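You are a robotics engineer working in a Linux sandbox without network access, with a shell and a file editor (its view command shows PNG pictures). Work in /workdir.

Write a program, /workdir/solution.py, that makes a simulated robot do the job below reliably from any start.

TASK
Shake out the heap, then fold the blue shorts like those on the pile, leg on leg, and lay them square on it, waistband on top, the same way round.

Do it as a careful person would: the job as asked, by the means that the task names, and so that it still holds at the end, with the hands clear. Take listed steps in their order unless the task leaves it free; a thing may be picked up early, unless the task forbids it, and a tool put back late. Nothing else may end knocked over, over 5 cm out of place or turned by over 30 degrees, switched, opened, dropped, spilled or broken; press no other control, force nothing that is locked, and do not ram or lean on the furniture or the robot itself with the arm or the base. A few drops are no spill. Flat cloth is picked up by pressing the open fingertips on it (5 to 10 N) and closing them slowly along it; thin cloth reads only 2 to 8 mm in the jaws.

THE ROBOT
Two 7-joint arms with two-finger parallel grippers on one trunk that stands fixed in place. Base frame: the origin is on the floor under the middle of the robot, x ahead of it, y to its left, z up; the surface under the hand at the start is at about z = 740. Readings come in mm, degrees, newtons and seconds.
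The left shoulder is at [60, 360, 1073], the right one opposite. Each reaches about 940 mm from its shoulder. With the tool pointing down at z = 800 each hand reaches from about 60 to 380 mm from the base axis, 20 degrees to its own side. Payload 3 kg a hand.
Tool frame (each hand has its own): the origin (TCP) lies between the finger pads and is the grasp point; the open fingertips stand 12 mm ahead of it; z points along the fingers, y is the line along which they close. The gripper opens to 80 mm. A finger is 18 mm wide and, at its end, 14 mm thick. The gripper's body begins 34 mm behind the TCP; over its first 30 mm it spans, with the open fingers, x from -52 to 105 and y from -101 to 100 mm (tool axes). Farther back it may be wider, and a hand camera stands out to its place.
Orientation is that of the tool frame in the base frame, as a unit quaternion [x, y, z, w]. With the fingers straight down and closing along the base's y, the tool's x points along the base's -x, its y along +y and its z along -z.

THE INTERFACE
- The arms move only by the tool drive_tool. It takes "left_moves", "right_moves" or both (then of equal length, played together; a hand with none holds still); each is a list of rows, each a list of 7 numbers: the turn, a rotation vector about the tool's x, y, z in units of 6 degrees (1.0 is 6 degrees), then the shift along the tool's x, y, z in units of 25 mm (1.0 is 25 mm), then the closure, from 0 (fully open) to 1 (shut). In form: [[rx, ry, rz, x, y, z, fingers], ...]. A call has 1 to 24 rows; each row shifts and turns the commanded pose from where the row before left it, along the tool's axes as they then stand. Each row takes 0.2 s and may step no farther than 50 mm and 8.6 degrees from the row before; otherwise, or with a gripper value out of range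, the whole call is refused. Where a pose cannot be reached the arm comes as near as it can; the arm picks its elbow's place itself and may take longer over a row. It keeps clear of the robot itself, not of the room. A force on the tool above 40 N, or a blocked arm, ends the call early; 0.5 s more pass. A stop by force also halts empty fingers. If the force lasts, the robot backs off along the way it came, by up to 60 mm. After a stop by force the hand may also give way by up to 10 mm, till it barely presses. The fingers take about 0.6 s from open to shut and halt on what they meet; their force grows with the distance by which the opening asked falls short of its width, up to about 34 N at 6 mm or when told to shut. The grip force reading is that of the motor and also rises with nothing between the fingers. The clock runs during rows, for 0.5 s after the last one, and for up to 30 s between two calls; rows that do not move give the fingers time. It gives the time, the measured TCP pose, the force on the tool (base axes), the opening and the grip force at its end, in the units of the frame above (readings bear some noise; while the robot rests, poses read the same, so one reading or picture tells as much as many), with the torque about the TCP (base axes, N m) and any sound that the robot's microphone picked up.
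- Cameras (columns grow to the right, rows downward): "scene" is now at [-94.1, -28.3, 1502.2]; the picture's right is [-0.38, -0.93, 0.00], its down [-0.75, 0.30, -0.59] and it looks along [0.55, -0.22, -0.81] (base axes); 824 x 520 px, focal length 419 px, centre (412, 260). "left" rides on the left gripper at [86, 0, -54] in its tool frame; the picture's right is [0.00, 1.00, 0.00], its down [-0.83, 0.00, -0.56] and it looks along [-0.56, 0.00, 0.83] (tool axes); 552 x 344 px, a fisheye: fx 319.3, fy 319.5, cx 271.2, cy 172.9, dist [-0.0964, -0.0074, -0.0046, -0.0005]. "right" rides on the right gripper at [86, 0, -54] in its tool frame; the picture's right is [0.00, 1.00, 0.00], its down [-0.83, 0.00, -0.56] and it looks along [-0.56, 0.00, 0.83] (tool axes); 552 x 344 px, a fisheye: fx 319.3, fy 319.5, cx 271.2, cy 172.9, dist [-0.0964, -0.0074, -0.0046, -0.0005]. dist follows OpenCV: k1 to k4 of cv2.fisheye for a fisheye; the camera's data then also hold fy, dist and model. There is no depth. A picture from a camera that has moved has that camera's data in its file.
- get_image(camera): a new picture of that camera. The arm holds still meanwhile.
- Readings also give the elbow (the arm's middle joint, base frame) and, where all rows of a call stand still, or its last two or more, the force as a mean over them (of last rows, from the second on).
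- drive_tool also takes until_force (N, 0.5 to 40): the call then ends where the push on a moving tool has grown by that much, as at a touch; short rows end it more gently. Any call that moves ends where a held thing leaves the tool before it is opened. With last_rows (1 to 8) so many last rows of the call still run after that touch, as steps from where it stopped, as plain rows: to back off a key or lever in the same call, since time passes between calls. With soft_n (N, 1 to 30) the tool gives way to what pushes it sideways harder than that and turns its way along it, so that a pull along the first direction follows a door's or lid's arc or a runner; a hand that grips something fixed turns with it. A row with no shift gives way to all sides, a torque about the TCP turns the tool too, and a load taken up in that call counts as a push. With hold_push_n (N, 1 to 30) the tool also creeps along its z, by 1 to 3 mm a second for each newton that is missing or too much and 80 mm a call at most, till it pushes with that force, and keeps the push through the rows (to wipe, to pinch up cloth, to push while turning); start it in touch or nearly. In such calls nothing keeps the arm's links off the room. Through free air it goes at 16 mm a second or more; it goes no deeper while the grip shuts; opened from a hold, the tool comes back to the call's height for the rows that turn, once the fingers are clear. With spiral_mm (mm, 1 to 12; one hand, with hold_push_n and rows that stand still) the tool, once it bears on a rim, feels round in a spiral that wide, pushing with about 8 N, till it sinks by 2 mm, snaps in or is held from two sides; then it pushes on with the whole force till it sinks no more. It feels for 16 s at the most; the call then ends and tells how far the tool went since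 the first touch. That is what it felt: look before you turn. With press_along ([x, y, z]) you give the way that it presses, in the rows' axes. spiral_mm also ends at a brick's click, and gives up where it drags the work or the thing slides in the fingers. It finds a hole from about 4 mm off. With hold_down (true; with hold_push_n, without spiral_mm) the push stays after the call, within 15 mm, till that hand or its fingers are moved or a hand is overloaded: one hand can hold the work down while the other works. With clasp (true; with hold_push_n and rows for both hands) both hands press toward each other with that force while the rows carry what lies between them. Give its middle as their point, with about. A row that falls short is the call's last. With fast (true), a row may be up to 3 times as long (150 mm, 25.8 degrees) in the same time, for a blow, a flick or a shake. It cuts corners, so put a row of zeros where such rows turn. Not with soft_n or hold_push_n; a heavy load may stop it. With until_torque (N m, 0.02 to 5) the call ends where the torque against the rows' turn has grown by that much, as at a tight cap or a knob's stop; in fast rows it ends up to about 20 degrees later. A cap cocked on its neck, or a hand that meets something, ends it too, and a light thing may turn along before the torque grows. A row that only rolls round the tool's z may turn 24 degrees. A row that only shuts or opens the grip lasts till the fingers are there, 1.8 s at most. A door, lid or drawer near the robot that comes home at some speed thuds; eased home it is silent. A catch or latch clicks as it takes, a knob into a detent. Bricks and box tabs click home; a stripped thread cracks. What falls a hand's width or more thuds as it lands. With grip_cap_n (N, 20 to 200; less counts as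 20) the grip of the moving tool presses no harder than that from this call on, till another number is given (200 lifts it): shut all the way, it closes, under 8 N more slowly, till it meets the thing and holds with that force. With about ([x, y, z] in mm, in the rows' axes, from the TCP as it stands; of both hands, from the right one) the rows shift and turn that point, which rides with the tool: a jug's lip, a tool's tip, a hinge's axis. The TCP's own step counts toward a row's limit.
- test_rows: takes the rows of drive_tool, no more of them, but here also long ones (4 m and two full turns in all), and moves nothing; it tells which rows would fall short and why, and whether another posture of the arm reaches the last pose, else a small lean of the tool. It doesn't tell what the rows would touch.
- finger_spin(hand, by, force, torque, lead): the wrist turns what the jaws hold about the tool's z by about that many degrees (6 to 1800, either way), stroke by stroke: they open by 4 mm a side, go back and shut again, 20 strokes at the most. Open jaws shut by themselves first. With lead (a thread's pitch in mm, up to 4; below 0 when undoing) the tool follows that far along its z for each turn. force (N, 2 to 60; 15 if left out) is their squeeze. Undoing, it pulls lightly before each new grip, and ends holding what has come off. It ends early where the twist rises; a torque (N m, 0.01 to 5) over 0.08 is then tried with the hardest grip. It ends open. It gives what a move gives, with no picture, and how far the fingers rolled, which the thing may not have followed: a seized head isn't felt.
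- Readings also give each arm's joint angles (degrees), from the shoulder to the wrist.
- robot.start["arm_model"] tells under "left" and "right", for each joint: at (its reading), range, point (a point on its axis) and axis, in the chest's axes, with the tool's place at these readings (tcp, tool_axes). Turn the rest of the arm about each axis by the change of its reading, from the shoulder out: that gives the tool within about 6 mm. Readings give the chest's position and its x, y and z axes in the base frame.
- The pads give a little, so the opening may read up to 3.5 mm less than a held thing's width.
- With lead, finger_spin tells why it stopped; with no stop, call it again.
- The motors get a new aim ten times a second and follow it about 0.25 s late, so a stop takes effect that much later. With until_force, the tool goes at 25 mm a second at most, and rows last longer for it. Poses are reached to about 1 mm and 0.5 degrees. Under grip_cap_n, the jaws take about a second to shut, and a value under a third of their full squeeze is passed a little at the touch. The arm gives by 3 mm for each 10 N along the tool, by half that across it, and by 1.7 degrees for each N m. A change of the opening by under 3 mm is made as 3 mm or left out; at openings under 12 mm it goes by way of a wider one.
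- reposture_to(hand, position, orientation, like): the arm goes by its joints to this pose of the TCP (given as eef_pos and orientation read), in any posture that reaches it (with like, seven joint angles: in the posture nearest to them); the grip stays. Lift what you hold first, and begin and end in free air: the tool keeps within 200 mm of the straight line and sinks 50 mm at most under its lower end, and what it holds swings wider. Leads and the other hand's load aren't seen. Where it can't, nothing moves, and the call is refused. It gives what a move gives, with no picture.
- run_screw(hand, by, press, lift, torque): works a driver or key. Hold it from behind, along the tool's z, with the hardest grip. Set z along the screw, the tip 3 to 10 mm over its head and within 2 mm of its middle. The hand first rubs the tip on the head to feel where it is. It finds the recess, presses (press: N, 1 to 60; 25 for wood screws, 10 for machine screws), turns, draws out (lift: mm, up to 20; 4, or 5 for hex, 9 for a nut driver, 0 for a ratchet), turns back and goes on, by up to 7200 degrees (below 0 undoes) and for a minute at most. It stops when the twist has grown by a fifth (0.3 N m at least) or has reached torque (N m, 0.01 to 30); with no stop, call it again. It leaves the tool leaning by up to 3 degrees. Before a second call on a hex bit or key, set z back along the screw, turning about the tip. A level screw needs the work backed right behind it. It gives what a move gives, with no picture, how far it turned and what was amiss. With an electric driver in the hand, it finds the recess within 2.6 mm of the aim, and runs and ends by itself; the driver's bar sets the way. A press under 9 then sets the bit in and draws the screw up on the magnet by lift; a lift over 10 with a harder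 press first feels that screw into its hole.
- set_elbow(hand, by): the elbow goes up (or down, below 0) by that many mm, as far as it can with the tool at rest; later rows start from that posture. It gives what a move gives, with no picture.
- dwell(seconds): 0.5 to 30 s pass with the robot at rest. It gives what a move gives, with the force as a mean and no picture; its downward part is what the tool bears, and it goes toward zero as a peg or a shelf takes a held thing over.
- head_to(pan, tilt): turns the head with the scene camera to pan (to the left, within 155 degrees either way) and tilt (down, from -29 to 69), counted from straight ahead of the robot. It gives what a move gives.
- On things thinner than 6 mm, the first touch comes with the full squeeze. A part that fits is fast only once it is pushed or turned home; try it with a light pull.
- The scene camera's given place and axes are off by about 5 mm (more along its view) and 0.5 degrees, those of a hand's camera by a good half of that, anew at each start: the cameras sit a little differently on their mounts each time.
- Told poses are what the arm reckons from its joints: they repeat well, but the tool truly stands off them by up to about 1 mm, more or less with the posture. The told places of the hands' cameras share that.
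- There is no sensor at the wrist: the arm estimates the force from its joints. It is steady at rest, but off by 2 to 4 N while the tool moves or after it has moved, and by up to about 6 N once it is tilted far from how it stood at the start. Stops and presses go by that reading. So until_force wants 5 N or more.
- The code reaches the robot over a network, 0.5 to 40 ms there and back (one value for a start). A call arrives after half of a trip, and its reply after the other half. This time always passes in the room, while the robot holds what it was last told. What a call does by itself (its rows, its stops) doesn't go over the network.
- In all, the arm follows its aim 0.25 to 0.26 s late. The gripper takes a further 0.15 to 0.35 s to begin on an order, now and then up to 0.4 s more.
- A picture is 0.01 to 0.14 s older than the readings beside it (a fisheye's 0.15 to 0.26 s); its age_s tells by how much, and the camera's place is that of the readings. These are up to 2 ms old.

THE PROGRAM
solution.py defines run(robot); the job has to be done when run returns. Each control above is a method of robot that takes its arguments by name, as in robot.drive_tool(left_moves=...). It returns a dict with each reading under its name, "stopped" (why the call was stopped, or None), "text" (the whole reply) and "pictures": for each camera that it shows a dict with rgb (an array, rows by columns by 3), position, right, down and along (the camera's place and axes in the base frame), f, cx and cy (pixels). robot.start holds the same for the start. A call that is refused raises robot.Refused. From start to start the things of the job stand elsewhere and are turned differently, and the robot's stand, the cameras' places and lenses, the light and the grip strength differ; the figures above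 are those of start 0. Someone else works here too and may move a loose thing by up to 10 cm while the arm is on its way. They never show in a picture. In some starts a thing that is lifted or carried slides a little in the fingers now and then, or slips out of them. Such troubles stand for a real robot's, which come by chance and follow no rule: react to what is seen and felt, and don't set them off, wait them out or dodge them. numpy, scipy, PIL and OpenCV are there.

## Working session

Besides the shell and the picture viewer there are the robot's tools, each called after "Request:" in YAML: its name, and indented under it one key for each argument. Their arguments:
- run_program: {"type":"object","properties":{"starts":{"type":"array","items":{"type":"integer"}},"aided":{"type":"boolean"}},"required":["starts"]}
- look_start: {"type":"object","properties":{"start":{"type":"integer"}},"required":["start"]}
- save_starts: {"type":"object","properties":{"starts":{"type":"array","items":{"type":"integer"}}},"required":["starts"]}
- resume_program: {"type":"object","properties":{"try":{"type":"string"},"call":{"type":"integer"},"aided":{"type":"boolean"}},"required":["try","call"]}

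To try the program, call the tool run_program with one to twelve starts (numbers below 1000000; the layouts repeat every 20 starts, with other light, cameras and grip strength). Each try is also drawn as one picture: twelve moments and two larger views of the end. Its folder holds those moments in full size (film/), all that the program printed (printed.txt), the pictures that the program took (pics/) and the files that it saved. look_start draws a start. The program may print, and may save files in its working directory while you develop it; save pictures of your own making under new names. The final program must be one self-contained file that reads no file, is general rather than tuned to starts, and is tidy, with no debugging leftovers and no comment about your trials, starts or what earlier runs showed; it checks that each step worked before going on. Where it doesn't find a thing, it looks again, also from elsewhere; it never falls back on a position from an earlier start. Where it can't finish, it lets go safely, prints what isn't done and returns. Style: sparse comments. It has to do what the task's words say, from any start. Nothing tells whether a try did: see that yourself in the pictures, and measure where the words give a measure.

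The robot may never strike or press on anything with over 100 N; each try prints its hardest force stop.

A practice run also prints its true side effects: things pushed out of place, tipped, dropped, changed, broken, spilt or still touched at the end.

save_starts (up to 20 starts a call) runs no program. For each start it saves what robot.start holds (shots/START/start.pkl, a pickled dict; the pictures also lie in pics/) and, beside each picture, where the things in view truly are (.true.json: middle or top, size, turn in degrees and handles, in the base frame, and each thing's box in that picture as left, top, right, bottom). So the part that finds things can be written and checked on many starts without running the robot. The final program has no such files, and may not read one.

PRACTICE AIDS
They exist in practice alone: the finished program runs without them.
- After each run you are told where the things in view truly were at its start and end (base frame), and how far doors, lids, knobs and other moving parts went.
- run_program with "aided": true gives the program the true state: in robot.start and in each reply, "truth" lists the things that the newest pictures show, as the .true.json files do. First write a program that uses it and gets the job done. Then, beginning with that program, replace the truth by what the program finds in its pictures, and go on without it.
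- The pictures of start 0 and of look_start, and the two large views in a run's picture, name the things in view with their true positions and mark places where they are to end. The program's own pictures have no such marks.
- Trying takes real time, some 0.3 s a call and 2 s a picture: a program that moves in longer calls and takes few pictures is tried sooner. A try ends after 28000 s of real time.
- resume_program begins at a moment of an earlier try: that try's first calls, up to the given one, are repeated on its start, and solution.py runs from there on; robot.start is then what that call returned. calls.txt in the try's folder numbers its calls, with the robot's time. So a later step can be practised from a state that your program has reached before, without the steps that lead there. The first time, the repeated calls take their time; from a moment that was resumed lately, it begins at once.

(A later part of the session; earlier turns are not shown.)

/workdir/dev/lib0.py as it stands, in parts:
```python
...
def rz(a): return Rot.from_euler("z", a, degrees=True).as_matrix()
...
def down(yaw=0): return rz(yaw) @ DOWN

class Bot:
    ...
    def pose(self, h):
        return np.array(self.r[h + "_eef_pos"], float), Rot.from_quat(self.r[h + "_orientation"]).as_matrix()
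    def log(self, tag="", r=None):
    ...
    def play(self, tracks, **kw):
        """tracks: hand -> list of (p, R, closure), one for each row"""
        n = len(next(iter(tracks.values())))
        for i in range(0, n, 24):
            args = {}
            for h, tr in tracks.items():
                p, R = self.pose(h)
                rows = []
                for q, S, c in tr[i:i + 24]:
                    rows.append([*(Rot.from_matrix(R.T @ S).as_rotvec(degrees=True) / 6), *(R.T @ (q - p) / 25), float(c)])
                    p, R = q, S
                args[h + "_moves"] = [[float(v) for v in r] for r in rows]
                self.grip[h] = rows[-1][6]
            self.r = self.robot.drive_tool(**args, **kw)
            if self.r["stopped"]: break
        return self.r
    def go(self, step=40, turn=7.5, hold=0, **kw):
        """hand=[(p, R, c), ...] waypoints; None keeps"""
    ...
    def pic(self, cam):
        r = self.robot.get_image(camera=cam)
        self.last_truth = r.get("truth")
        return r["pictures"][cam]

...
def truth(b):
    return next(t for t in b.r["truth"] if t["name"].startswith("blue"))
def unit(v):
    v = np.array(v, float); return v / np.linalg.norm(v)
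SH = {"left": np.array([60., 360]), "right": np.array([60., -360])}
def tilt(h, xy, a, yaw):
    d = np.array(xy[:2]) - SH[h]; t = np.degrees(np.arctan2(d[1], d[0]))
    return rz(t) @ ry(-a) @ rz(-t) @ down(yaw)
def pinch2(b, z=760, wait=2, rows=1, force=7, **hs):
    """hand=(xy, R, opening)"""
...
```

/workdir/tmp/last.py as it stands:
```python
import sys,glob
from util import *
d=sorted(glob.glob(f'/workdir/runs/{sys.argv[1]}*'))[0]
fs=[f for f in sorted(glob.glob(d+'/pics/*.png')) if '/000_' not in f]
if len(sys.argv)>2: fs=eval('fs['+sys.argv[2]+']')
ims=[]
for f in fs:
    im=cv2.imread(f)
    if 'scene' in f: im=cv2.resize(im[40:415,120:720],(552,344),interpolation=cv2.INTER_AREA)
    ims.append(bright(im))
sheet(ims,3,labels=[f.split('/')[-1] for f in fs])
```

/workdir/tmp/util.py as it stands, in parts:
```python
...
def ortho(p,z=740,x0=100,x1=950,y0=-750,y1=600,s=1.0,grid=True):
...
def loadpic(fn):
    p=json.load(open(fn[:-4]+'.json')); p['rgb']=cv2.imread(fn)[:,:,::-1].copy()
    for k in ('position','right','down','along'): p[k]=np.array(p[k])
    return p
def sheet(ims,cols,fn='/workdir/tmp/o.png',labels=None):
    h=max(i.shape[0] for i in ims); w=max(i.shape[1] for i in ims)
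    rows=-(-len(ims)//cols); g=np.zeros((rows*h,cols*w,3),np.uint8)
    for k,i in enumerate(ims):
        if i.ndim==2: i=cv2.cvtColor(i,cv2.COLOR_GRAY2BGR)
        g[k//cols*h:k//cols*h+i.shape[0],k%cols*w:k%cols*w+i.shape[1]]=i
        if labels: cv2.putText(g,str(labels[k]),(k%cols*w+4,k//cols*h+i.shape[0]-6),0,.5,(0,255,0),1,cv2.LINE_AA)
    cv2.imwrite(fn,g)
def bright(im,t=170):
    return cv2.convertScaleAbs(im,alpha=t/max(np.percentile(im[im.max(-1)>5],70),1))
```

View /workdir/tmp/o.png

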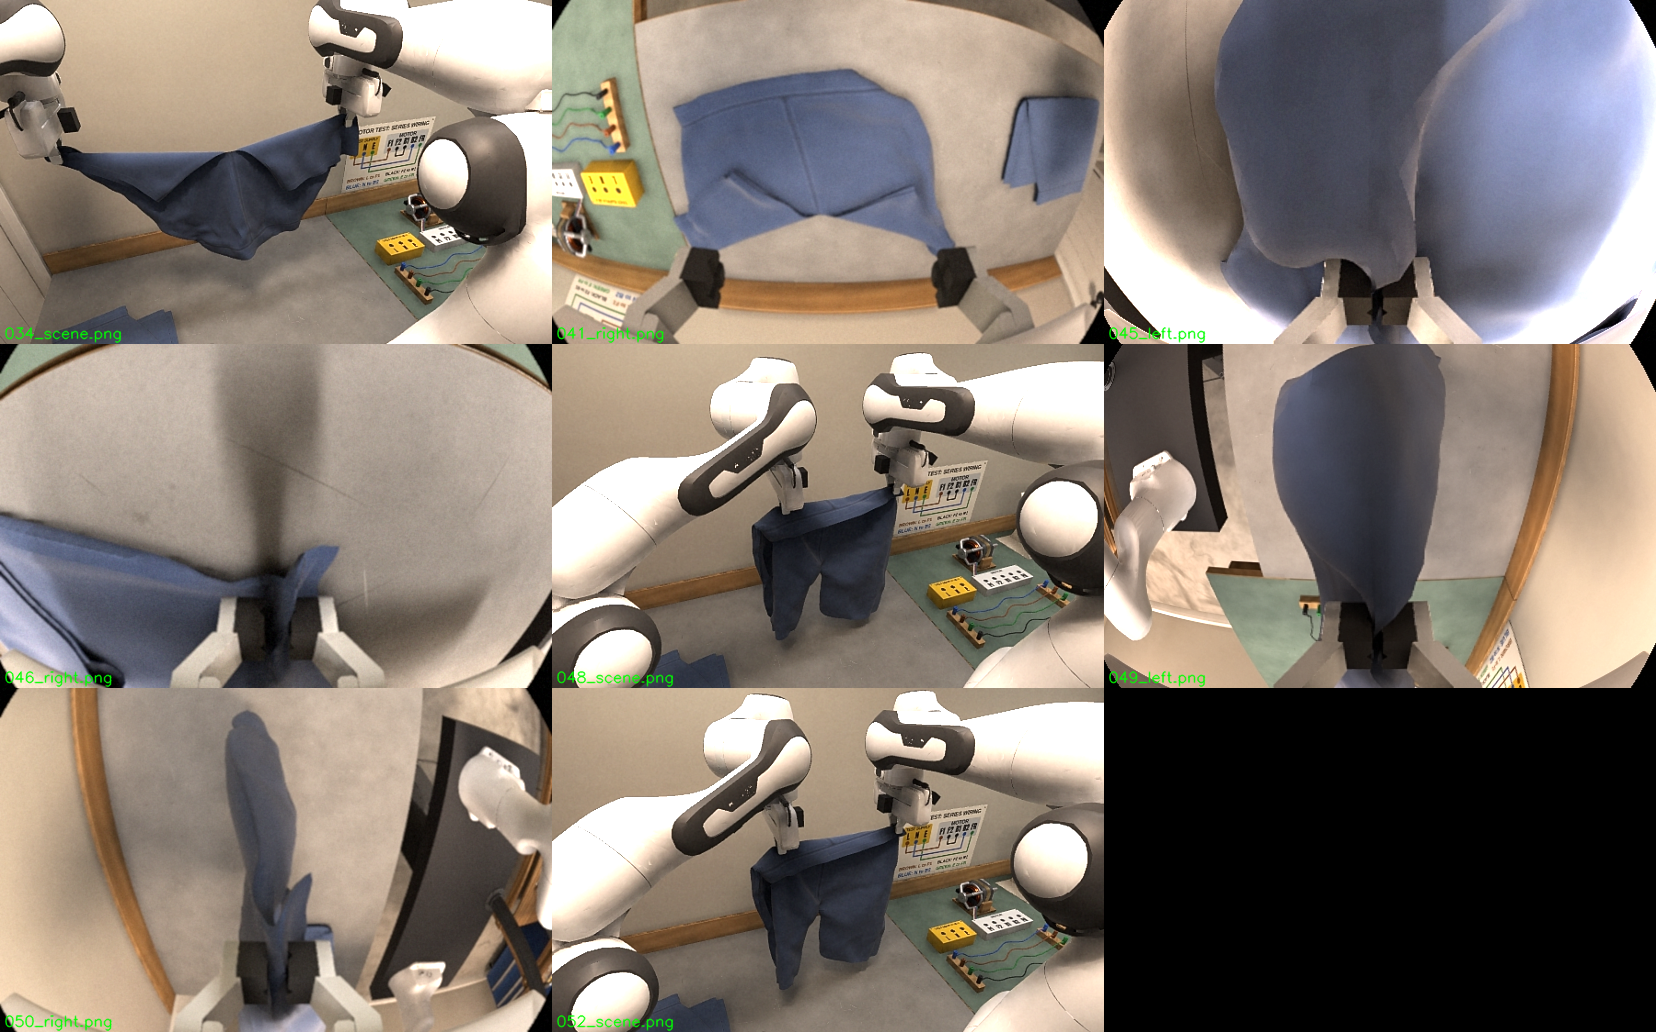

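```bash
cd /workdir; python3 - <<'E'
s=open('dev/lib0.py').read()
s=s.replace('''            if self.r["stopped"]: break
''','''            extra = [l for l in self.r["text"].split("\\n") if not l.startswith(("left", "right", "chest", "head", "clock", "truth"))]
            err = {h: round(float(np.linalg.norm(self.pose(h)[0] - tr[i:i + 24][-1][0]))) for h, tr in tracks.items()}
            if extra or max(err.values()) > 6: open("log.txt", "a").write(f"   note t={self.r['clock']} {err} {str(extra)[:400]}\\n")
            if self.r["stopped"]: break
''')
s+='''
def pair(b, ways, w, Rl=None, Rr=None, **kw):
    """ways: (x, y, z, yaw) of the middle"""
    L, R = [], []
    for x, y, z, a in ways:
        e = rz(a) @ [0, w / 2, 0]; c = np.array([x, y, z])
        reach = np.linalg.norm((c + e)[:2] - SH["left"])
        L.append((c + e, tilt("left", c + e, np.clip((reach - 680) / 5, 0, 35), a - 90)))
        R.append((c - e, down(a + 90)))
    return b.go(left=L, right=R, **kw)
def width(b): return np.linalg.norm(b.pose("left")[0] - b.pose("right")[0])
'''
open('dev/lib0.py','w').write(s)
E
cat > dev/e5.py <<'E'
def run(robot):
    b = Bot(robot)
    b.log("resume")
    w = width(b)
    pair(b, [(700, -280, 1240, 0), (700, -280, 1170, 0), (600, -280, 1000, 0), (330, -270, 775, 0)], w, step=45)
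    b.log("laid")
    b.go(left=(None, None, 0), right=(None, None, 0))
    b.go(step=49, left=[([330, -120, 900],), ([350, 100, 1000], down(-90))], right=[([330, -420, 900],), ([350, -300, 1200], down(0))])
    b.pic("right")
    b.log("clear")
    c = np.array(truth(b)["own_corners"])[:, :2]
    A, B = sorted(c[2:], key=lambda p: -p[1])
    e = unit(A - B); n = np.array([e[1], -e[0]])
    yaw = np.degrees(np.arctan2(n[1], n[0]))
    pinch2(b, left=(A - 20 * e + 15 * n, down(yaw - 90), 60), right=(B + 20 * e + 15 * n, down(yaw + 90), 60))
    b.pic("left"); b.pic("right")
    w = 328
    pair(b, [(450, -250, 950, 0), (520, -200, 1290, 0)], w, step=49)
    b.log("up")
    b.pic("scene")
    pair(b, [(580, -200, 1350, 0), (460, -200, 1280, 0), (580, -200, 1350, 0), (460, -200, 1280, 0), (520, -200, 1290, 0)], w, step=140, fast=True, hold=3)
    b.log("shaken")
    b.pic("scene")
    pair(b, [(780, -290, 1250, 0), (780, -290, 1190, 0), (660, -290, 1020, 0), (330, -280, 790, 0), (310, -280, 765, 0)], w, step=45)
    b.log("laid")
    b.go(left=(None, None, .5), right=(None, None, .5))
    b.go(step=49, left=[([300, -116, 900],), ([350, 100, 1000], down(-90))], right=[([300, -444, 900],), ([330, -290, 1200], down(0))])
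    b.pic("right")
    b.log("clear")
E
cat dev/lib0.py dev/e5.py > solution.py
```

```text
(no output)
```

Request:
resume_program:
  try: "006_start1"
  call: 40
  aided: true

```text
start 1: the program crashed; ended at 105 s after 16 calls; force stops 0; side effects: none; picture: runs/007_start1/film.png
truly, at the start (base frame, mm): blue work shorts middle [444.0, -144.0, 773.0], its own corners (two of the hem, then the upper outer ends) [[398.0, -134.0, 741.0], [407.0, -263.0, 741.0], [512.0, -262.0, 745.0], [537.0, -114.0, 742.0]], the middle of its top edge [464.0, -220.0, 741.0], 18% lying open; folded work shorts middle [498.0, 197.0, 764.0], turned -79.0 degrees; folded work shorts middle [491.0, 199.0, 748.0], turned -81.0 degrees
truly, at the end (base frame, mm): blue work shorts middle [685.0, -304.0, 760.0], its own corners (two of the hem, then the upper outer ends) [[780.0, -47.0, 742.0], [710.0, -472.0, 742.0], [607.0, -543.0, 741.0], [705.0, -231.0, 768.0]], the middle of its top edge [639.0, -385.0, 741.0], 33% lying open; folded work shorts middle [498.0, 197.0, 764.0], turned -79.0 degrees; folded work shorts middle [491.0, 199.0, 748.0], turned -81.0 degrees
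Traceback (most recent call last):
  File "solution.py", line 168, in run
    b.go(step=49, left=[([300, -116, 900],), ([350, 100, 1000], down(-90))], right=[([300, -444, 900],), ([330, -290, 1200], down(0))])
    ~~~~^^^^^^^^^^^^^^^^^^^^^^^^^^^^^^^^^^^^^^^^^^^^^^^^^^^^^^^^^^^^^^^^^^^^^^^^^^^^^^^^^^^^^^^^^^^^^^^^^^^^^^^^^^^^^^^^^^^^^^^^^^^^^^^
  File "solution.py", line 74, in go
    return self.play(tracks, **kw)
           ~~~~~~~~~^^^^^^^^^^^^^^
  File "solution.py", line 48, in play
    self.r = self.robot.drive_tool(**args, **kw)
             ~~~~~~~~~~~~~~~~~~~~~^^^^^^^^^^^^^^
Refused: row 1 steps farther than a row can; nothing moved
```

```bash
cd /workdir/runs; cat 007*/log.txt; tail -1 007*/calls.txt; cd ../tmp; python3 last.py 007
```

```text
[resume] t=73.0 real=0 L[536 -151 1249] F[-2 -2 -1] w3.5 g31 R[542 -451 1253] F[-0 4 -1] w5.0 g22
      [558 -148 825] [572 -435 799] [533 -480 1233] [520 -109 1177] neck[514 -287 1207] open 0.1
[laid] t=77.8 real=30 L[332 -120 777] F[1 -5 1] w3.5 g31 R[328 -422 776] F[0 6 0] w5.0 g22
      [729 -25 761] [761 -438 749] [319 -451 756] [378 -81 752] neck[325 -257 741] open 0.74
[clear] t=86.2 real=53 L[349 102 999] F[-1 0 0] w80.0 g0 R[350 -302 1200] F[0 -1 -1] w79.8 g0
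      [729 -25 761] [761 -439 748] [298 -444 747] [379 -82 749] neck[324 -258 741] open 0.75
[hover] t=89.6 real=63 L[389 -104 759] F[1 1 2] w59.0 g0 R[320 -425 760] F[-0 0 1] w61.8 g0
      [729 -25 761] [761 -439 748] [298 -444 747] [381 -79 743] neck[323 -258 741] open 0.76
[pinch] t=93.2 real=85 L[391 -104 758] F[1 1 7] w3.5 g31 R[320 -425 755] F[-1 1 7] w5.2 g31
      [725 -24 760] [748 -451 750] [313 -446 744] [393 -82 741] neck[322 -258 741] open 0.73
[up] t=96.5 real=108 L[520 -38 1287] F[0 1 -1] w3.5 g31 R[520 -363 1288] F[-1 1 -2] w5.0 g31
      [558 41 938] [575 -323 845] [518 -386 1277] [494 -35 1154] neck[496 -215 1207] open 0.14
   note t=98.1 {'left': 56, 'right': 85} []
[shaken] t=98.1 real=117 L[560 -36 1330] F[-1 2 -1] w3.5 g31 R[580 -364 1350] F[-0 2 -2] w5.0 g31
      [599 32 978] [590 -345 902] [578 -386 1339] [539 -42 1197] neck[551 -219 1264] open 0.11
   note t=99.7 {'left': 644, 'right': 658} []
[laid] t=99.7 real=127 L[696 -90 1280] F[1 3 -1] w3.5 g31 R[714 -424 1283] F[-1 1 -0] w5.0 g31
      [757 -43 927] [761 -374 841] [712 -445 1273] [685 -101 1145] neck[681 -274 1205] open 0.14
   note t=104.6 {'left': 223, 'right': 308} []
55 104.6 s drive_tool
```

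View /workdir/tmp/o.png

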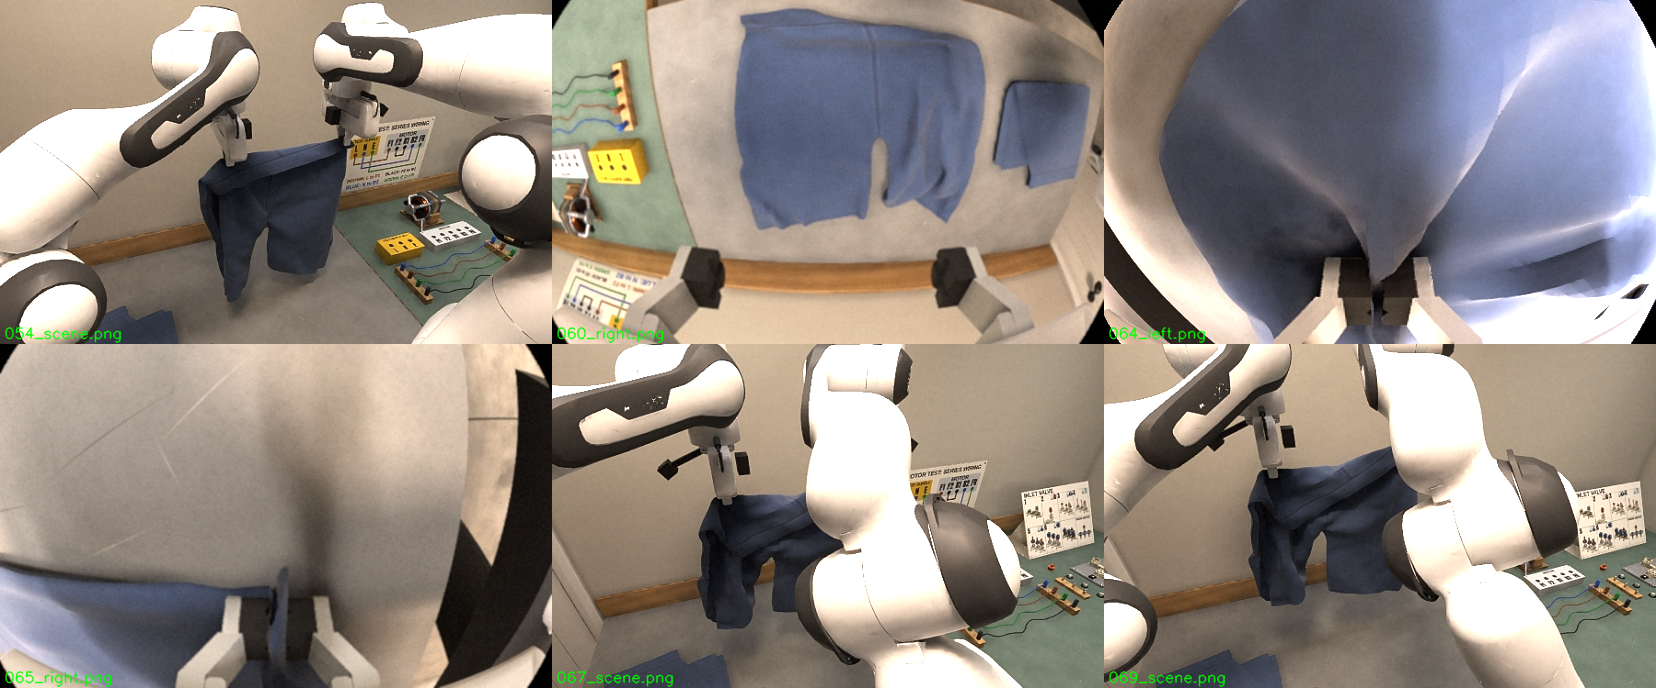

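```bash
cd /workdir/tmp; cat ../runs/007*/calls.txt | tail -16 | tr '\n' ';'; python3 - <<'E'
from util import *
ims=[bright(ortho(loadpic(f),745,250,830,-680,80,1.0),190) for f in ('../runs/006_start1/pics/041_right.png','../runs/007_start1/pics/060_right.png')]
sheet(ims,2)
E
```

```text
40 73.0 s get_image;41 77.8 s drive_tool;42 80.4 s drive_tool;43 86.2 s drive_tool;44 86.2 s get_image;45 89.6 s drive_tool;46 93.2 s drive_tool;47 93.2 s get_image;48 93.2 s get_image;49 96.5 s drive_tool;50 96.5 s get_image;51 98.1 s drive_tool;52 98.1 s get_image;53 99.7 s drive_tool;54 101.0 s drive_tool;55 104.6 s drive_tool;
```

View /workdir/tmp/o.png

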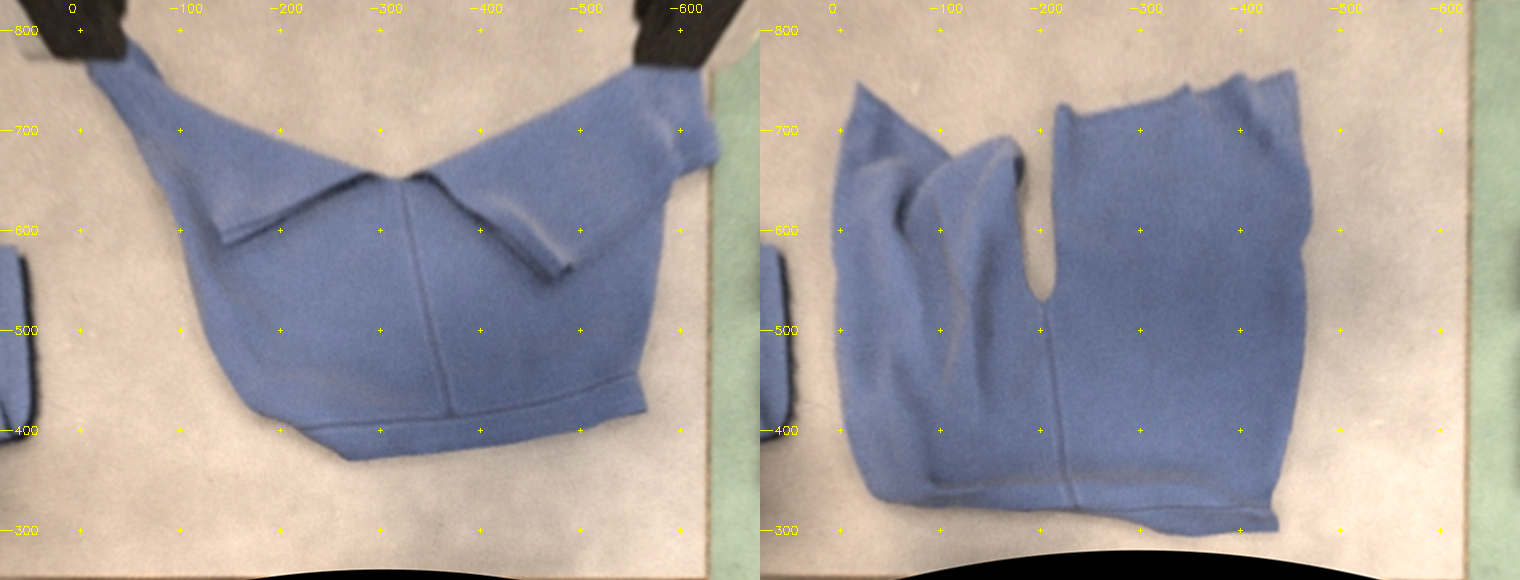

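```bash
cd /workdir; cat > dev/lib1.py <<'E'
import time
import numpy as np
import cv2
from scipy.spatial.transform import Rotation as Rot

DOWN = np.array([[-1., 0, 0], [0, 1, 0], [0, 0, -1]])
HANDS = ("left", "right")
SHOULDER = {"left": np.array([60., 360, 1073]), "right": np.array([60., -360, 1073])}
REACH = 700

def rz(a): return Rot.from_euler("z", a, degrees=True).as_matrix()
def ry(a): return Rot.from_euler("y", a, degrees=True).as_matrix()
def down(yaw=0, lean=0): return rz(yaw) @ ry(-lean) @ DOWN
def unit(v):
    v = np.array(v, float); return v / np.linalg.norm(v)
def heading(v): return float(np.degrees(np.arctan2(v[1], v[0])))
def angle(R, S): return np.degrees(np.arccos(np.clip((np.trace(R.T @ S) - 1) / 2, -1, 1)))
def wrist_range(h, p, R):
    d = p - 207 * R[:, 2] - SHOULDER[h]
    a = d @ R[:, 2]
    return np.hypot(a, np.sqrt(max(d @ d - a * a, 0)) - 88)
def within_reach(h, p, R):
    if wrist_range(h, p, R) <= REACH: return R
    axis = unit(np.cross([0, 0, -1], p - SHOULDER[h]))
    lo, hi = 0., np.radians(80)
    for _ in range(10):
        m = (lo + hi) / 2
        if wrist_range(h, p, Rot.from_rotvec(axis * m).as_matrix() @ R) > REACH: lo = m
        else: hi = m
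    return Rot.from_rotvec(axis * hi).as_matrix() @ R
def upright(h, p, yaw):
    for lean in range(0, 21, 2):
        for s in (1, -1):
            if wrist_range(h, np.array(p, float), down(yaw, s * lean)) <= REACH: return down(yaw, s * lean)
    print("out of reach", h, p)
    return down(yaw, 20)
def note(s): open("log.txt", "a").write(s + "\n")

class Bot:
    def __init__(self, robot):
        self.robot = robot
        self.r = robot.start
        self.grip = {h: float(np.clip(1 - self.r[h + "_width"] / 80, 0, 1)) for h in HANDS}
        for h in HANDS:
            if self.grip[h] > .75: self.grip[h] = 1.
            if self.grip[h] < .03: self.grip[h] = 0.
        self.t0 = time.time()
    def pose(self, h):
        return np.array(self.r[h + "_eef_pos"], float), Rot.from_quat(self.r[h + "_orientation"]).as_matrix()
    def log(self, tag=""):
        r = self.r
        f = lambda v: "[" + " ".join(f"{x:.0f}" for x in v) + "]"
        s = f"[{tag}] t={r['clock']:.1f}"
        for h in HANDS:
            s += f" {h[0].upper()}{f(r[h + '_eef_pos'])} F{f(r[h + '_ft_force'])} w{r[h + '_width']:.1f}"
        for t in r.get("truth", []) or []:
            if t.get("name", "").startswith("blue"): s += "  | " + " ".join(f(c) for c in t["own_corners"]) + f" {t['lies_open']} top {t['top_z']:.0f}"
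        note(s)
    def play(self, tracks, **kw):
        n = len(next(iter(tracks.values())))
        for i in range(0, n, 24):
            args = {}
            for h, tr in tracks.items():
                p, R = self.pose(h)
                rows = []
                for q, S, c in tr[i:i + 24]:
                    rows.append([*(Rot.from_matrix(R.T @ S).as_rotvec(degrees=True) / 6), *(R.T @ (q - p) / 25), float(c)])
                    p, R = q, S
                args[h + "_moves"] = [[float(v) for v in r] for r in rows]
                self.grip[h] = rows[-1][6]
            self.r = self.robot.drive_tool(**args, **kw)
            extra = [l for l in self.r["text"].split("\n") if not l.startswith(("left_", "right_", "chest", "head", "clock", "truth", "left joints", "right joints"))]
            err = {h: round(float(np.linalg.norm(self.pose(h)[0] - tr[i:i + 24][-1][0]))) for h, tr in tracks.items()}
            if extra or max(err.values()) > 9: note(f"   note t={self.r['clock']} {err} {str(extra)[:330]}")
            if self.r["stopped"] or max(err.values()) > 15: return False
        return True
    def go(self, step=47, hold=0, **kw):
        ways = {h: kw.pop(h) for h in HANDS if h in kw}
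        ways = {h: (w if isinstance(w, list) else [w]) for h, w in ways.items()}
        turn = 24 if kw.get("fast") else 8
        cur = {h: (*self.pose(h), self.grip[h]) for h in ways}
        last = dict(cur)
        tracks = {h: [] for h in ways}
        for k in range(max(len(w) for w in ways.values())):
            nxt = {}
            for h, w in ways.items():
                t = tuple(w[min(k, len(w) - 1)]) + (None, None)
                nxt[h] = (cur[h][0] if t[0] is None else np.array(t[0], float), cur[h][1] if t[1] is None else t[1], cur[h][2] if t[2] is None else t[2])
            def at(h, u):
                (p, R, c), (q, S, d) = cur[h], nxt[h]
                P = p + u * (q - p)
                Q = R @ Rot.from_rotvec(u * Rot.from_matrix(R.T @ S).as_rotvec()).as_matrix()
                return P, within_reach(h, P, Q), c + u * (d - c)
            n = max(1, *(int(np.ceil(max(np.linalg.norm(nxt[h][0] - cur[h][0]) / step, angle(cur[h][1], nxt[h][1]) / turn))) for h in ways))
            todo, u0 = list(np.arange(n, 0, -1) / n), 0.
            while todo:
                row = {h: at(h, todo[-1]) for h in ways}
                if todo[-1] - u0 > 1e-3 and any(angle(last[h][1], row[h][1]) > turn + .3 for h in ways):
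                    todo.append((u0 + todo[-1]) / 2)
                    continue
                u0, last = todo.pop(), row
                for h in ways: tracks[h].append(row[h])
            cur = nxt
        for h in ways: tracks[h] += [tracks[h][-1]] * hold
        return self.play(tracks, **kw)
    def pic(self, cam):
        return self.robot.get_image(camera=cam)["pictures"][cam]

def truth(b):
    return next(t for t in b.r["truth"] if t["name"].startswith("blue"))
def pinch2(b, z=760, wait=2, rows=1, force=7, **hs):
    """hand=(xy, yaw, opening)"""
    b.go(**{h: [([*xy, z + 70], upright(h, [*xy, 752], yaw), 1 - w / 80), ([*xy, z],)] for h, (xy, yaw, w) in hs.items()})
    tr = {}
    for h, (xy, R, w) in hs.items():
        p, R = b.pose(h); c = 1 - w / 80
        tr[h] = [(p, R, c)] * wait + [(p, R, c + (1 - c) * (i + 1) / rows) for i in range(rows)]
    b.play(tr, hold_push_n=force)
    b.log("pinch")
def pair(b, ways, w, **kw):
    L, R = [], []
    for x, y, z, a in ways:
        e = rz(a) @ [0, w / 2, 0]; c = np.array([x, y, z])
        L.append((c + e, down(a - 90)))
        R.append((c - e, down(a + 90)))
    return b.go(left=L, right=R, **kw)
def width(b): return np.linalg.norm(b.pose("left")[0] - b.pose("right")[0])
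def release(b, c=.4, hands=HANDS):
    b.go(**{h: (None, None, c) for h in hands})
def look(b):
    l, r = b.pose("left")[0], b.pose("right")[0]
    b.go(left=[([l[0], l[1], max(l[2], 870)],), ([380, 130, 1000], None, 0)], right=[([r[0], r[1], max(r[2], 870)],), ([380, -300, 1230], down(0), 0)], step=90, fast=True)
    b.log("look")
    return b.pic("right")
E
cat > dev/e6.py <<'E'
def run(robot):
    b = Bot(robot)
    pair(b, [(620, -300, 1200, 0), (620, -300, 1130, 0), (500, -300, 980, 0), (280, -300, 775, 0)], 500)
    release(b)
    look(b)
    c = np.array(truth(b)["own_corners"])[:, :2]
    A, B = sorted(c[2:], key=lambda p: -p[1])
    e = unit(A - B); n = np.array([-e[1], e[0]])
    yaw = heading(-n)
    pinch2(b, left=(A - 20 * e + 15 * n, yaw - 90, 60), right=(B + 20 * e + 15 * n, yaw + 90, 60))
    w = 335
    pair(b, [(560, -300, 950, 0), (520, -200, 1270, 0)], w)
    b.log("up")
    b.go(step=5, left=([520, -200 + 190, 1270],), right=([520, -200 - 190, 1270],), until_force=5)
    b.log("stretch")
    w = width(b) - 4
    b.pic("scene")
    pair(b, [(570, -200, 1320, 0), (470, -200, 1260, 0), (570, -200, 1320, 0), (470, -200, 1260, 0), (520, -200, 1270, 0)], w, step=140, fast=True, hold=3)
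    b.log("shaken")
    b.pic("scene")
    pair(b, [(770, -290, 1230, -10), (770, -290, 1190, -10), (660, -270, 1020, -10), (350, -215, 790, -10), (320, -210, 765, -10)], w)
    b.log("laid")
    release(b)
    look(b)
E
cat dev/lib1.py dev/e6.py > solution.py
```

```text
(no output)
```

Request:
resume_program:
  try: "004_start1"
  call: 25
  aided: true

```text
start 1: the program ran to its end; ended at 94 s after 16 calls; force stops 1, the hardest at 40 N; side effects: none; picture: runs/008_start1/film.png
truly, at the start (base frame, mm): blue work shorts middle [444.0, -144.0, 773.0], its own corners (two of the hem, then the upper outer ends) [[398.0, -134.0, 741.0], [407.0, -263.0, 741.0], [512.0, -262.0, 745.0], [537.0, -114.0, 742.0]], the middle of its top edge [464.0, -220.0, 741.0], 18% lying open; folded work shorts middle [498.0, 197.0, 764.0], turned -79.0 degrees; folded work shorts middle [491.0, 199.0, 748.0], turned -81.0 degrees
truly, at the end (base frame, mm): blue work shorts middle [523.0, -245.0, 745.0], its own corners (two of the hem, then the upper outer ends) [[793.0, -71.0, 742.0], [697.0, -565.0, 758.0], [278.0, -384.0, 759.0], [344.0, -36.0, 769.0]], the middle of its top edge [321.0, -212.0, 745.0], 87% lying open; folded work shorts middle [498.0, 197.0, 764.0], turned -79.0 degrees; folded work shorts middle [491.0, 199.0, 748.0], turned -81.0 degrees
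out of reach left [np.float64(656.8468320984748), np.float64(-222.79357372418616), 752]
```

```bash
cd /workdir/runs; cat 008*/log.txt; tail -1 008*/calls.txt; cd ../tmp; cat > last.py <<'E'
import sys,glob
from util import *
d=sorted(glob.glob(f'/workdir/runs/{sys.argv[1]}*'))[0]
fs=[f for f in sorted(glob.glob(d+'/pics/*.png')) if '/000_' not in f]
if len(sys.argv)>2: fs=eval('fs['+sys.argv[2]+']')
ims=[]
for f in fs:
    im=cv2.imread(f); p=loadpic(f)
    if 'scene' in f: im=cv2.resize(im[0:450,130:700],(570,450),interpolation=cv2.INTER_AREA)
    elif p['position'][2]>1000 and p['along'][2]<-.7: im=ortho(p,745,250,880,-680,118,1.4)
    ims.append(bright(im,185))
sheet(ims,min(3,len(ims)) if len(ims)!=4 else 2,labels=[f.split('/')[-1] for f in fs])
E
python3 last.py 008
```

```text
[look] t=62.4 L[381 128 1000] F[0 1 1] w80.0 R[378 -300 1230] F[-0 0 -0] w80.0  | [268 -8 752] [314 -598 753] [571 -558 746] [677 -208 746] 0.65 top 789
   note t=65.8 {'left': 4, 'right': 3} ['stops so far: 1, the hardest at 40 N', 'stopped in row 13 (left hand): the force on the tool passed its limit at 40 N (the readings are from after the stop); the commanded pose is now the measured one']
   note t=71.8 {'left': 6, 'right': 7} ['stops so far: 1, the hardest at 40 N']
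[pinch] t=71.8 L[657 -226 760] F[-2 4 6] w3.2 R[562 -538 755] F[-1 1 8] w4.5  | [270 -5 749] [314 -598 753] [560 -557 747] [681 -221 762] 0.66 top 790
   note t=75.6 {'left': 5, 'right': 5} ['stops so far: 1, the hardest at 40 N']
[up] t=75.6 L[518 -34 1266] F[-0 -3 -1] w3.2 R[523 -367 1266] F[-0 4 -2] w4.2  | [534 74 805] [541 -440 804] [525 -387 1257] [540 -21 1266] 0.15 top 1274
   note t=76.8 {'left': 22, 'right': 21} ['stops so far: 1, the hardest at 40 N', "stopped in row 3 (left hand): the force on the tool changed by as much as was asked; the commanded pose now lies on the row's line, as far along as the tool got"]
[stretch] t=76.8 L[517 -31 1268] F[-1 -2 -0] w3.2 R[522 -369 1267] F[1 4 -2] w4.2  | [511 35 798] [519 -448 805] [524 -388 1259] [539 -18 1268] 0.13 top 1274
   note t=80.1 {'left': 0, 'right': 1} ['stops so far: 1, the hardest at 40 N']
[shaken] t=80.1 L[520 -33 1270] F[1 -0 -0] w3.2 R[520 -368 1271] F[0 2 -3] w4.2  | [608 55 811] [642 -465 830] [522 -388 1262] [543 -21 1270] 0.27 top 1278
   note t=85.6 {'left': 2, 'right': 1} ['stops so far: 1, the hardest at 40 N']
   note t=87.1 {'left': 1, 'right': 1} ['stops so far: 1, the hardest at 40 N']
[laid] t=87.1 L[350 -46 765] F[-0 -0 1] w3.2 R[291 -375 766] F[3 0 1] w4.8  | [793 -71 742] [697 -564 758] [290 -394 759] [374 -37 762] 0.85 top 773
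   note t=88.4 {'left': 1, 'right': 1} ['stops so far: 1, the hardest at 40 N']
   note t=93.6 {'left': 176, 'right': 374} ['right hand out of reach, approached as far as the arm can: row 3 (row 3: joint 6, 7 at its end (1 is at the shoulder); short by 71.0 mm and 15.0 degrees)', 'stops so far: 1, the hardest at 40 N']
[look] t=93.6 L[356 -11 896] F[0 2 -0] w54.0 R[292 -374 874] F[0 1 0] w54.5  | [793 -71 742] [697 -565 758] [278 -384 759] [344 -36 769] 0.87 top 772
41 93.6 s get_image
```

View /workdir/tmp/o.png

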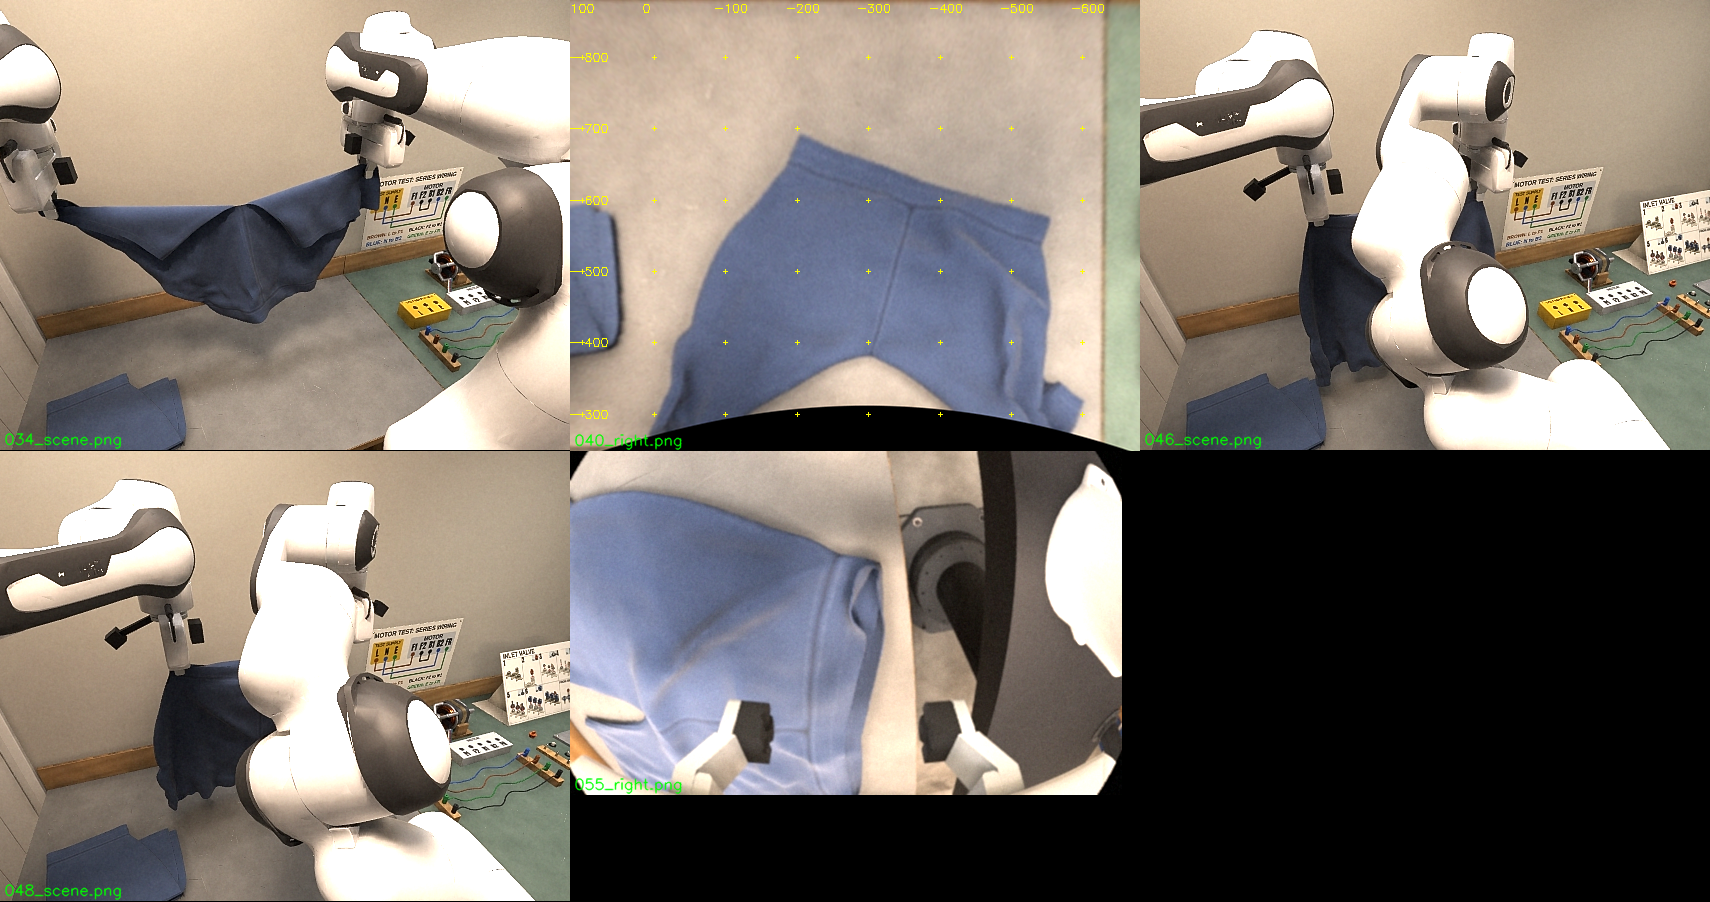

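```bash
cd /workdir; tail -9 runs/008*/calls.txt | tr '\n' ';'; python3 - <<'E'
s=open('dev/lib1.py').read()
s=s.replace('''("left_", "right_", "chest",''','''("stops so", "left_", "right_", "chest",''')
s=s.replace('''w{r[h + '_width']:.1f}"''','''w{r[h + '_width']:.1f} e{f(r[h + '_elbow'])}"''')
s=s.replace('''    if wrist_range(h, p, R) <= REACH: return R
    axis = unit(np.cross([0, 0, -1], p - SHOULDER[h]))
    lo, hi = 0., np.radians(80)
    for _ in range(10):
        m = (lo + hi) / 2
        if wrist_range(h, p, Rot.from_rotvec(axis * m).as_matrix() @ R) > REACH: lo = m
        else: hi = m
''','''    d = wrist_range(h, p, R)
    if NEAREST <= d <= REACH: return R
    axis = unit(np.cross([0, 0, -1], p - SHOULDER[h])) * (1 if d > REACH else -1)
    lo, hi = 0., np.radians(80 if d > REACH else 35)
    for _ in range(10):
        m = (lo + hi) / 2
        e = wrist_range(h, p, Rot.from_rotvec(axis * m).as_matrix() @ R)
        if (e > REACH if d > REACH else e < NEAREST): lo = m
        else: hi = m
''').replace("REACH = 700","REACH, NEAREST = 702, 255")
s=s.replace("if wrist_range(h, np.array(p, float), down(yaw, s * lean)) <= REACH:","if NEAREST <= wrist_range(h, np.array(p, float), down(yaw, s * lean)) <= REACH:")
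s=s.replace("([*xy, z],)] for h","([*xy, z + 12],), ([*xy, z],)] for h")
open('dev/lib1.py','w').write(s)
E
cat > dev/e7.py <<'E'
def run(robot):
    b = Bot(robot)
    b.log("resume")
    b.r = robot.set_elbow(hand="right", by=100)
    b.log("elbow")
    w = width(b)
    pair(b, [(290, -300, 1240, 0), (290, -300, 1190, 0), (400, -300, 1020, 0), (700, -300, 790, 0), (730, -300, 768, 0)], w)
    b.log("laid")
    release(b)
    look(b)
    c = np.array(truth(b)["own_corners"])[:, :2]
    A, B = sorted(c[:2], key=lambda p: -p[1])
    pinch2(b, left=(A + [20, -12], 0, 60), right=(B + [20, 12], 0, 60))
    l, r = b.pose("left")[0], b.pose("right")[0]
    b.go(step=20, left=[(l + [0, 0, 15],), ([l[0], -300 + 280, 770],)], right=[(r + [0, 0, 15],), ([r[0], -300 - 280, 770],)])
    b.log("spread")
    release(b)
    look(b)
    b.go(left=([450, 100, 900], down(0, -20)))
    b.pic("left")
    b.go(left=([470, 30, 860], down(90, -10)))
    b.pic("left")
E
cat dev/lib1.py dev/e7.py > solution.py
```

```text
33 76.8 s drive_tool;34 76.8 s get_image;35 80.1 s drive_tool;36 80.1 s get_image;37 85.6 s drive_tool;38 87.1 s drive_tool;39 88.4 s drive_tool;40 93.6 s drive_tool;41 93.6 s get_image;
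```

Request:
resume_program:
  try: "008_start1"
  call: 36
  aided: true

```text
start 1: the program ran to its end; ended at 112 s after 15 calls; force stops 1, the hardest at 40 N; side effects: none; picture: runs/009_start1/film.png
truly, at the start (base frame, mm): blue work shorts middle [444.0, -144.0, 773.0], its own corners (two of the hem, then the upper outer ends) [[398.0, -134.0, 741.0], [407.0, -263.0, 741.0], [512.0, -262.0, 745.0], [537.0, -114.0, 742.0]], the middle of its top edge [464.0, -220.0, 741.0], 18% lying open; folded work shorts middle [498.0, 197.0, 764.0], turned -79.0 degrees; folded work shorts middle [491.0, 199.0, 748.0], turned -81.0 degrees
truly, at the end (base frame, mm): blue work shorts middle [509.0, -296.0, 746.0], its own corners (two of the hem, then the upper outer ends) [[320.0, 10.0, 762.0], [293.0, -600.0, 742.0], [727.0, -480.0, 756.0], [739.0, -129.0, 755.0]], the middle of its top edge [730.0, -304.0, 742.0], 87% lying open; folded work shorts middle [498.0, 197.0, 764.0], turned -79.0 degrees; folded work shorts middle [491.0, 199.0, 748.0], turned -81.0 degrees
```

```bash
cd /workdir/runs; cat 009*/log.txt; tail -22 009*/calls.txt | cut -d' ' -f1,2,4 | cut -c1-13 | tr '\n' ';'; cd ../tmp; python3 last.py 009 -4:
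```

```text
[resume] t=80.1 L[520 -33 1270] F[1 -0 -0] w3.2 e[191 294 1365] R[520 -368 1270] F[0 2 -3] w4.2 e[131 -152 1315]  | [604 54 811] [641 -461 828] [522 -388 1262] [543 -21 1270] 0.27 top 1278
[elbow] t=81.9 L[520 -33 1270] F[0 0 0] w3.2 e[191 294 1365] R[520 -369 1270] F[-0 -0 -1] w4.2 e[55 -287 1391]  | [459 49 806] [484 -435 807] [522 -388 1262] [542 -21 1270] 0.2 top 1277
[laid] t=87.4 L[730 -130 768] F[0 2 1] w3.2 e[346 203 1081] R[730 -466 768] F[0 1 -0] w4.2 e[356 -277 1183]  | [326 -45 746] [303 -556 742] [732 -486 760] [752 -119 769] 0.86 top 786
[look] t=92.0 L[380 130 1000] F[0 2 1] w79.8 e[-66 308 1370] R[379 -298 1229] F[1 -1 -0] w80.0 e[-16 -105 1262]  | [326 -45 746] [303 -556 742] [747 -485 751] [764 -114 749] 0.86 top 785
[pinch] t=101.6 L[347 -57 756] F[-1 1 6] w3.5 e[29 90 1254] R[322 -546 755] F[-0 -0 7] w5.2 e[268 -313 1320]  | [319 -52 760] [294 -547 749] [747 -486 751] [763 -115 751] 0.86 top 784
[spread] t=102.7 L[347 -20 768] F[0 -0 0] w3.5 e[29 104 1273] R[322 -580 768] F[0 3 0] w5.2 e[264 -330 1326]  | [319 -15 772] [295 -583 762] [727 -480 756] [739 -130 756] 0.86 top 796
[look] t=106.8 L[379 131 1000] F[-0 0 1] w79.8 e[-59 240 1352] R[379 -299 1229] F[-0 -1 0] w80.0 e[-5 -95 1252]  | [320 10 762] [293 -600 742] [727 -480 756] [739 -129 755] 0.87 top 785
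30 65.8 drive;31 71.8 drive;32 75.6 drive;33 76.8 drive;34 76.8 get_i;35 80.1 drive;36 80.1 get_i;37 81.9 set_e;38 87.4 drive;39 88.8 drive;40 92.0 drive;41 92.0 get_i;42 95.7 drive;43 101.6 driv;44 102.7 driv;45 104.2 driv;46 106.8 driv;47 106.9 get_;48 108.9 driv;49 108.9 get_;50 111.8 driv;51 111.9 get_;
```

View /workdir/tmp/o.png

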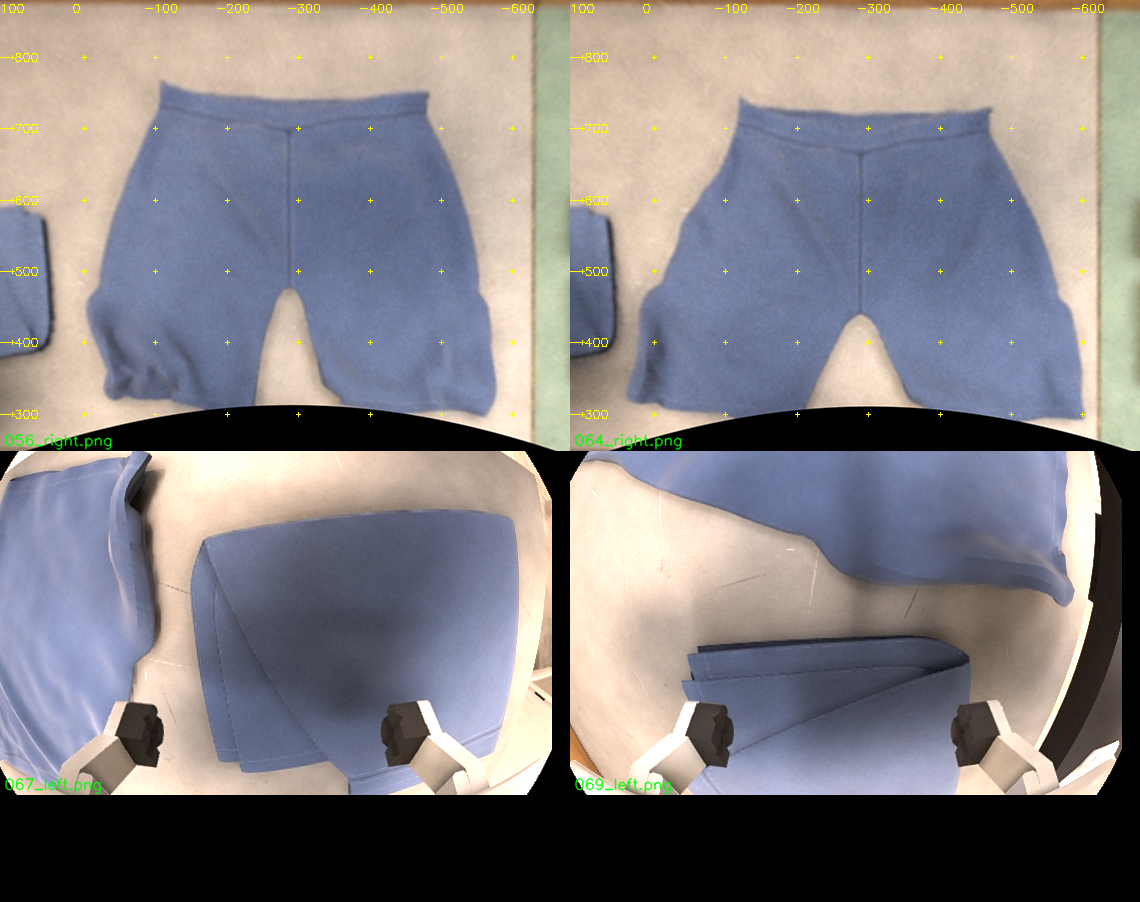

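```bash
cd /workdir/tmp; python3 - <<'E'
from util import *
d='../runs/009_start1/pics/'
def enh(im):
    g=im.astype(np.float32); b=cv2.GaussianBlur(g,(0,0),8)
    return np.clip(b*0.8+ (g-b)*4+30,0,255).astype(np.uint8)
a=enh(bright(ortho(loadpic(d+'067_left.png'),764,300,700,-80,400,.6),185))
b=enh(bright(ortho(loadpic(d+'069_left.png'),750,300,700,-200,200,.6),185))
sheet([a,b],2)
print(loadpic(d+'067_left.png')['position'],loadpic(d+'069_left.png')['position'])
E
```

```text
[389.4 100.1 980.4] [471.7 -45.4 927.6]
```

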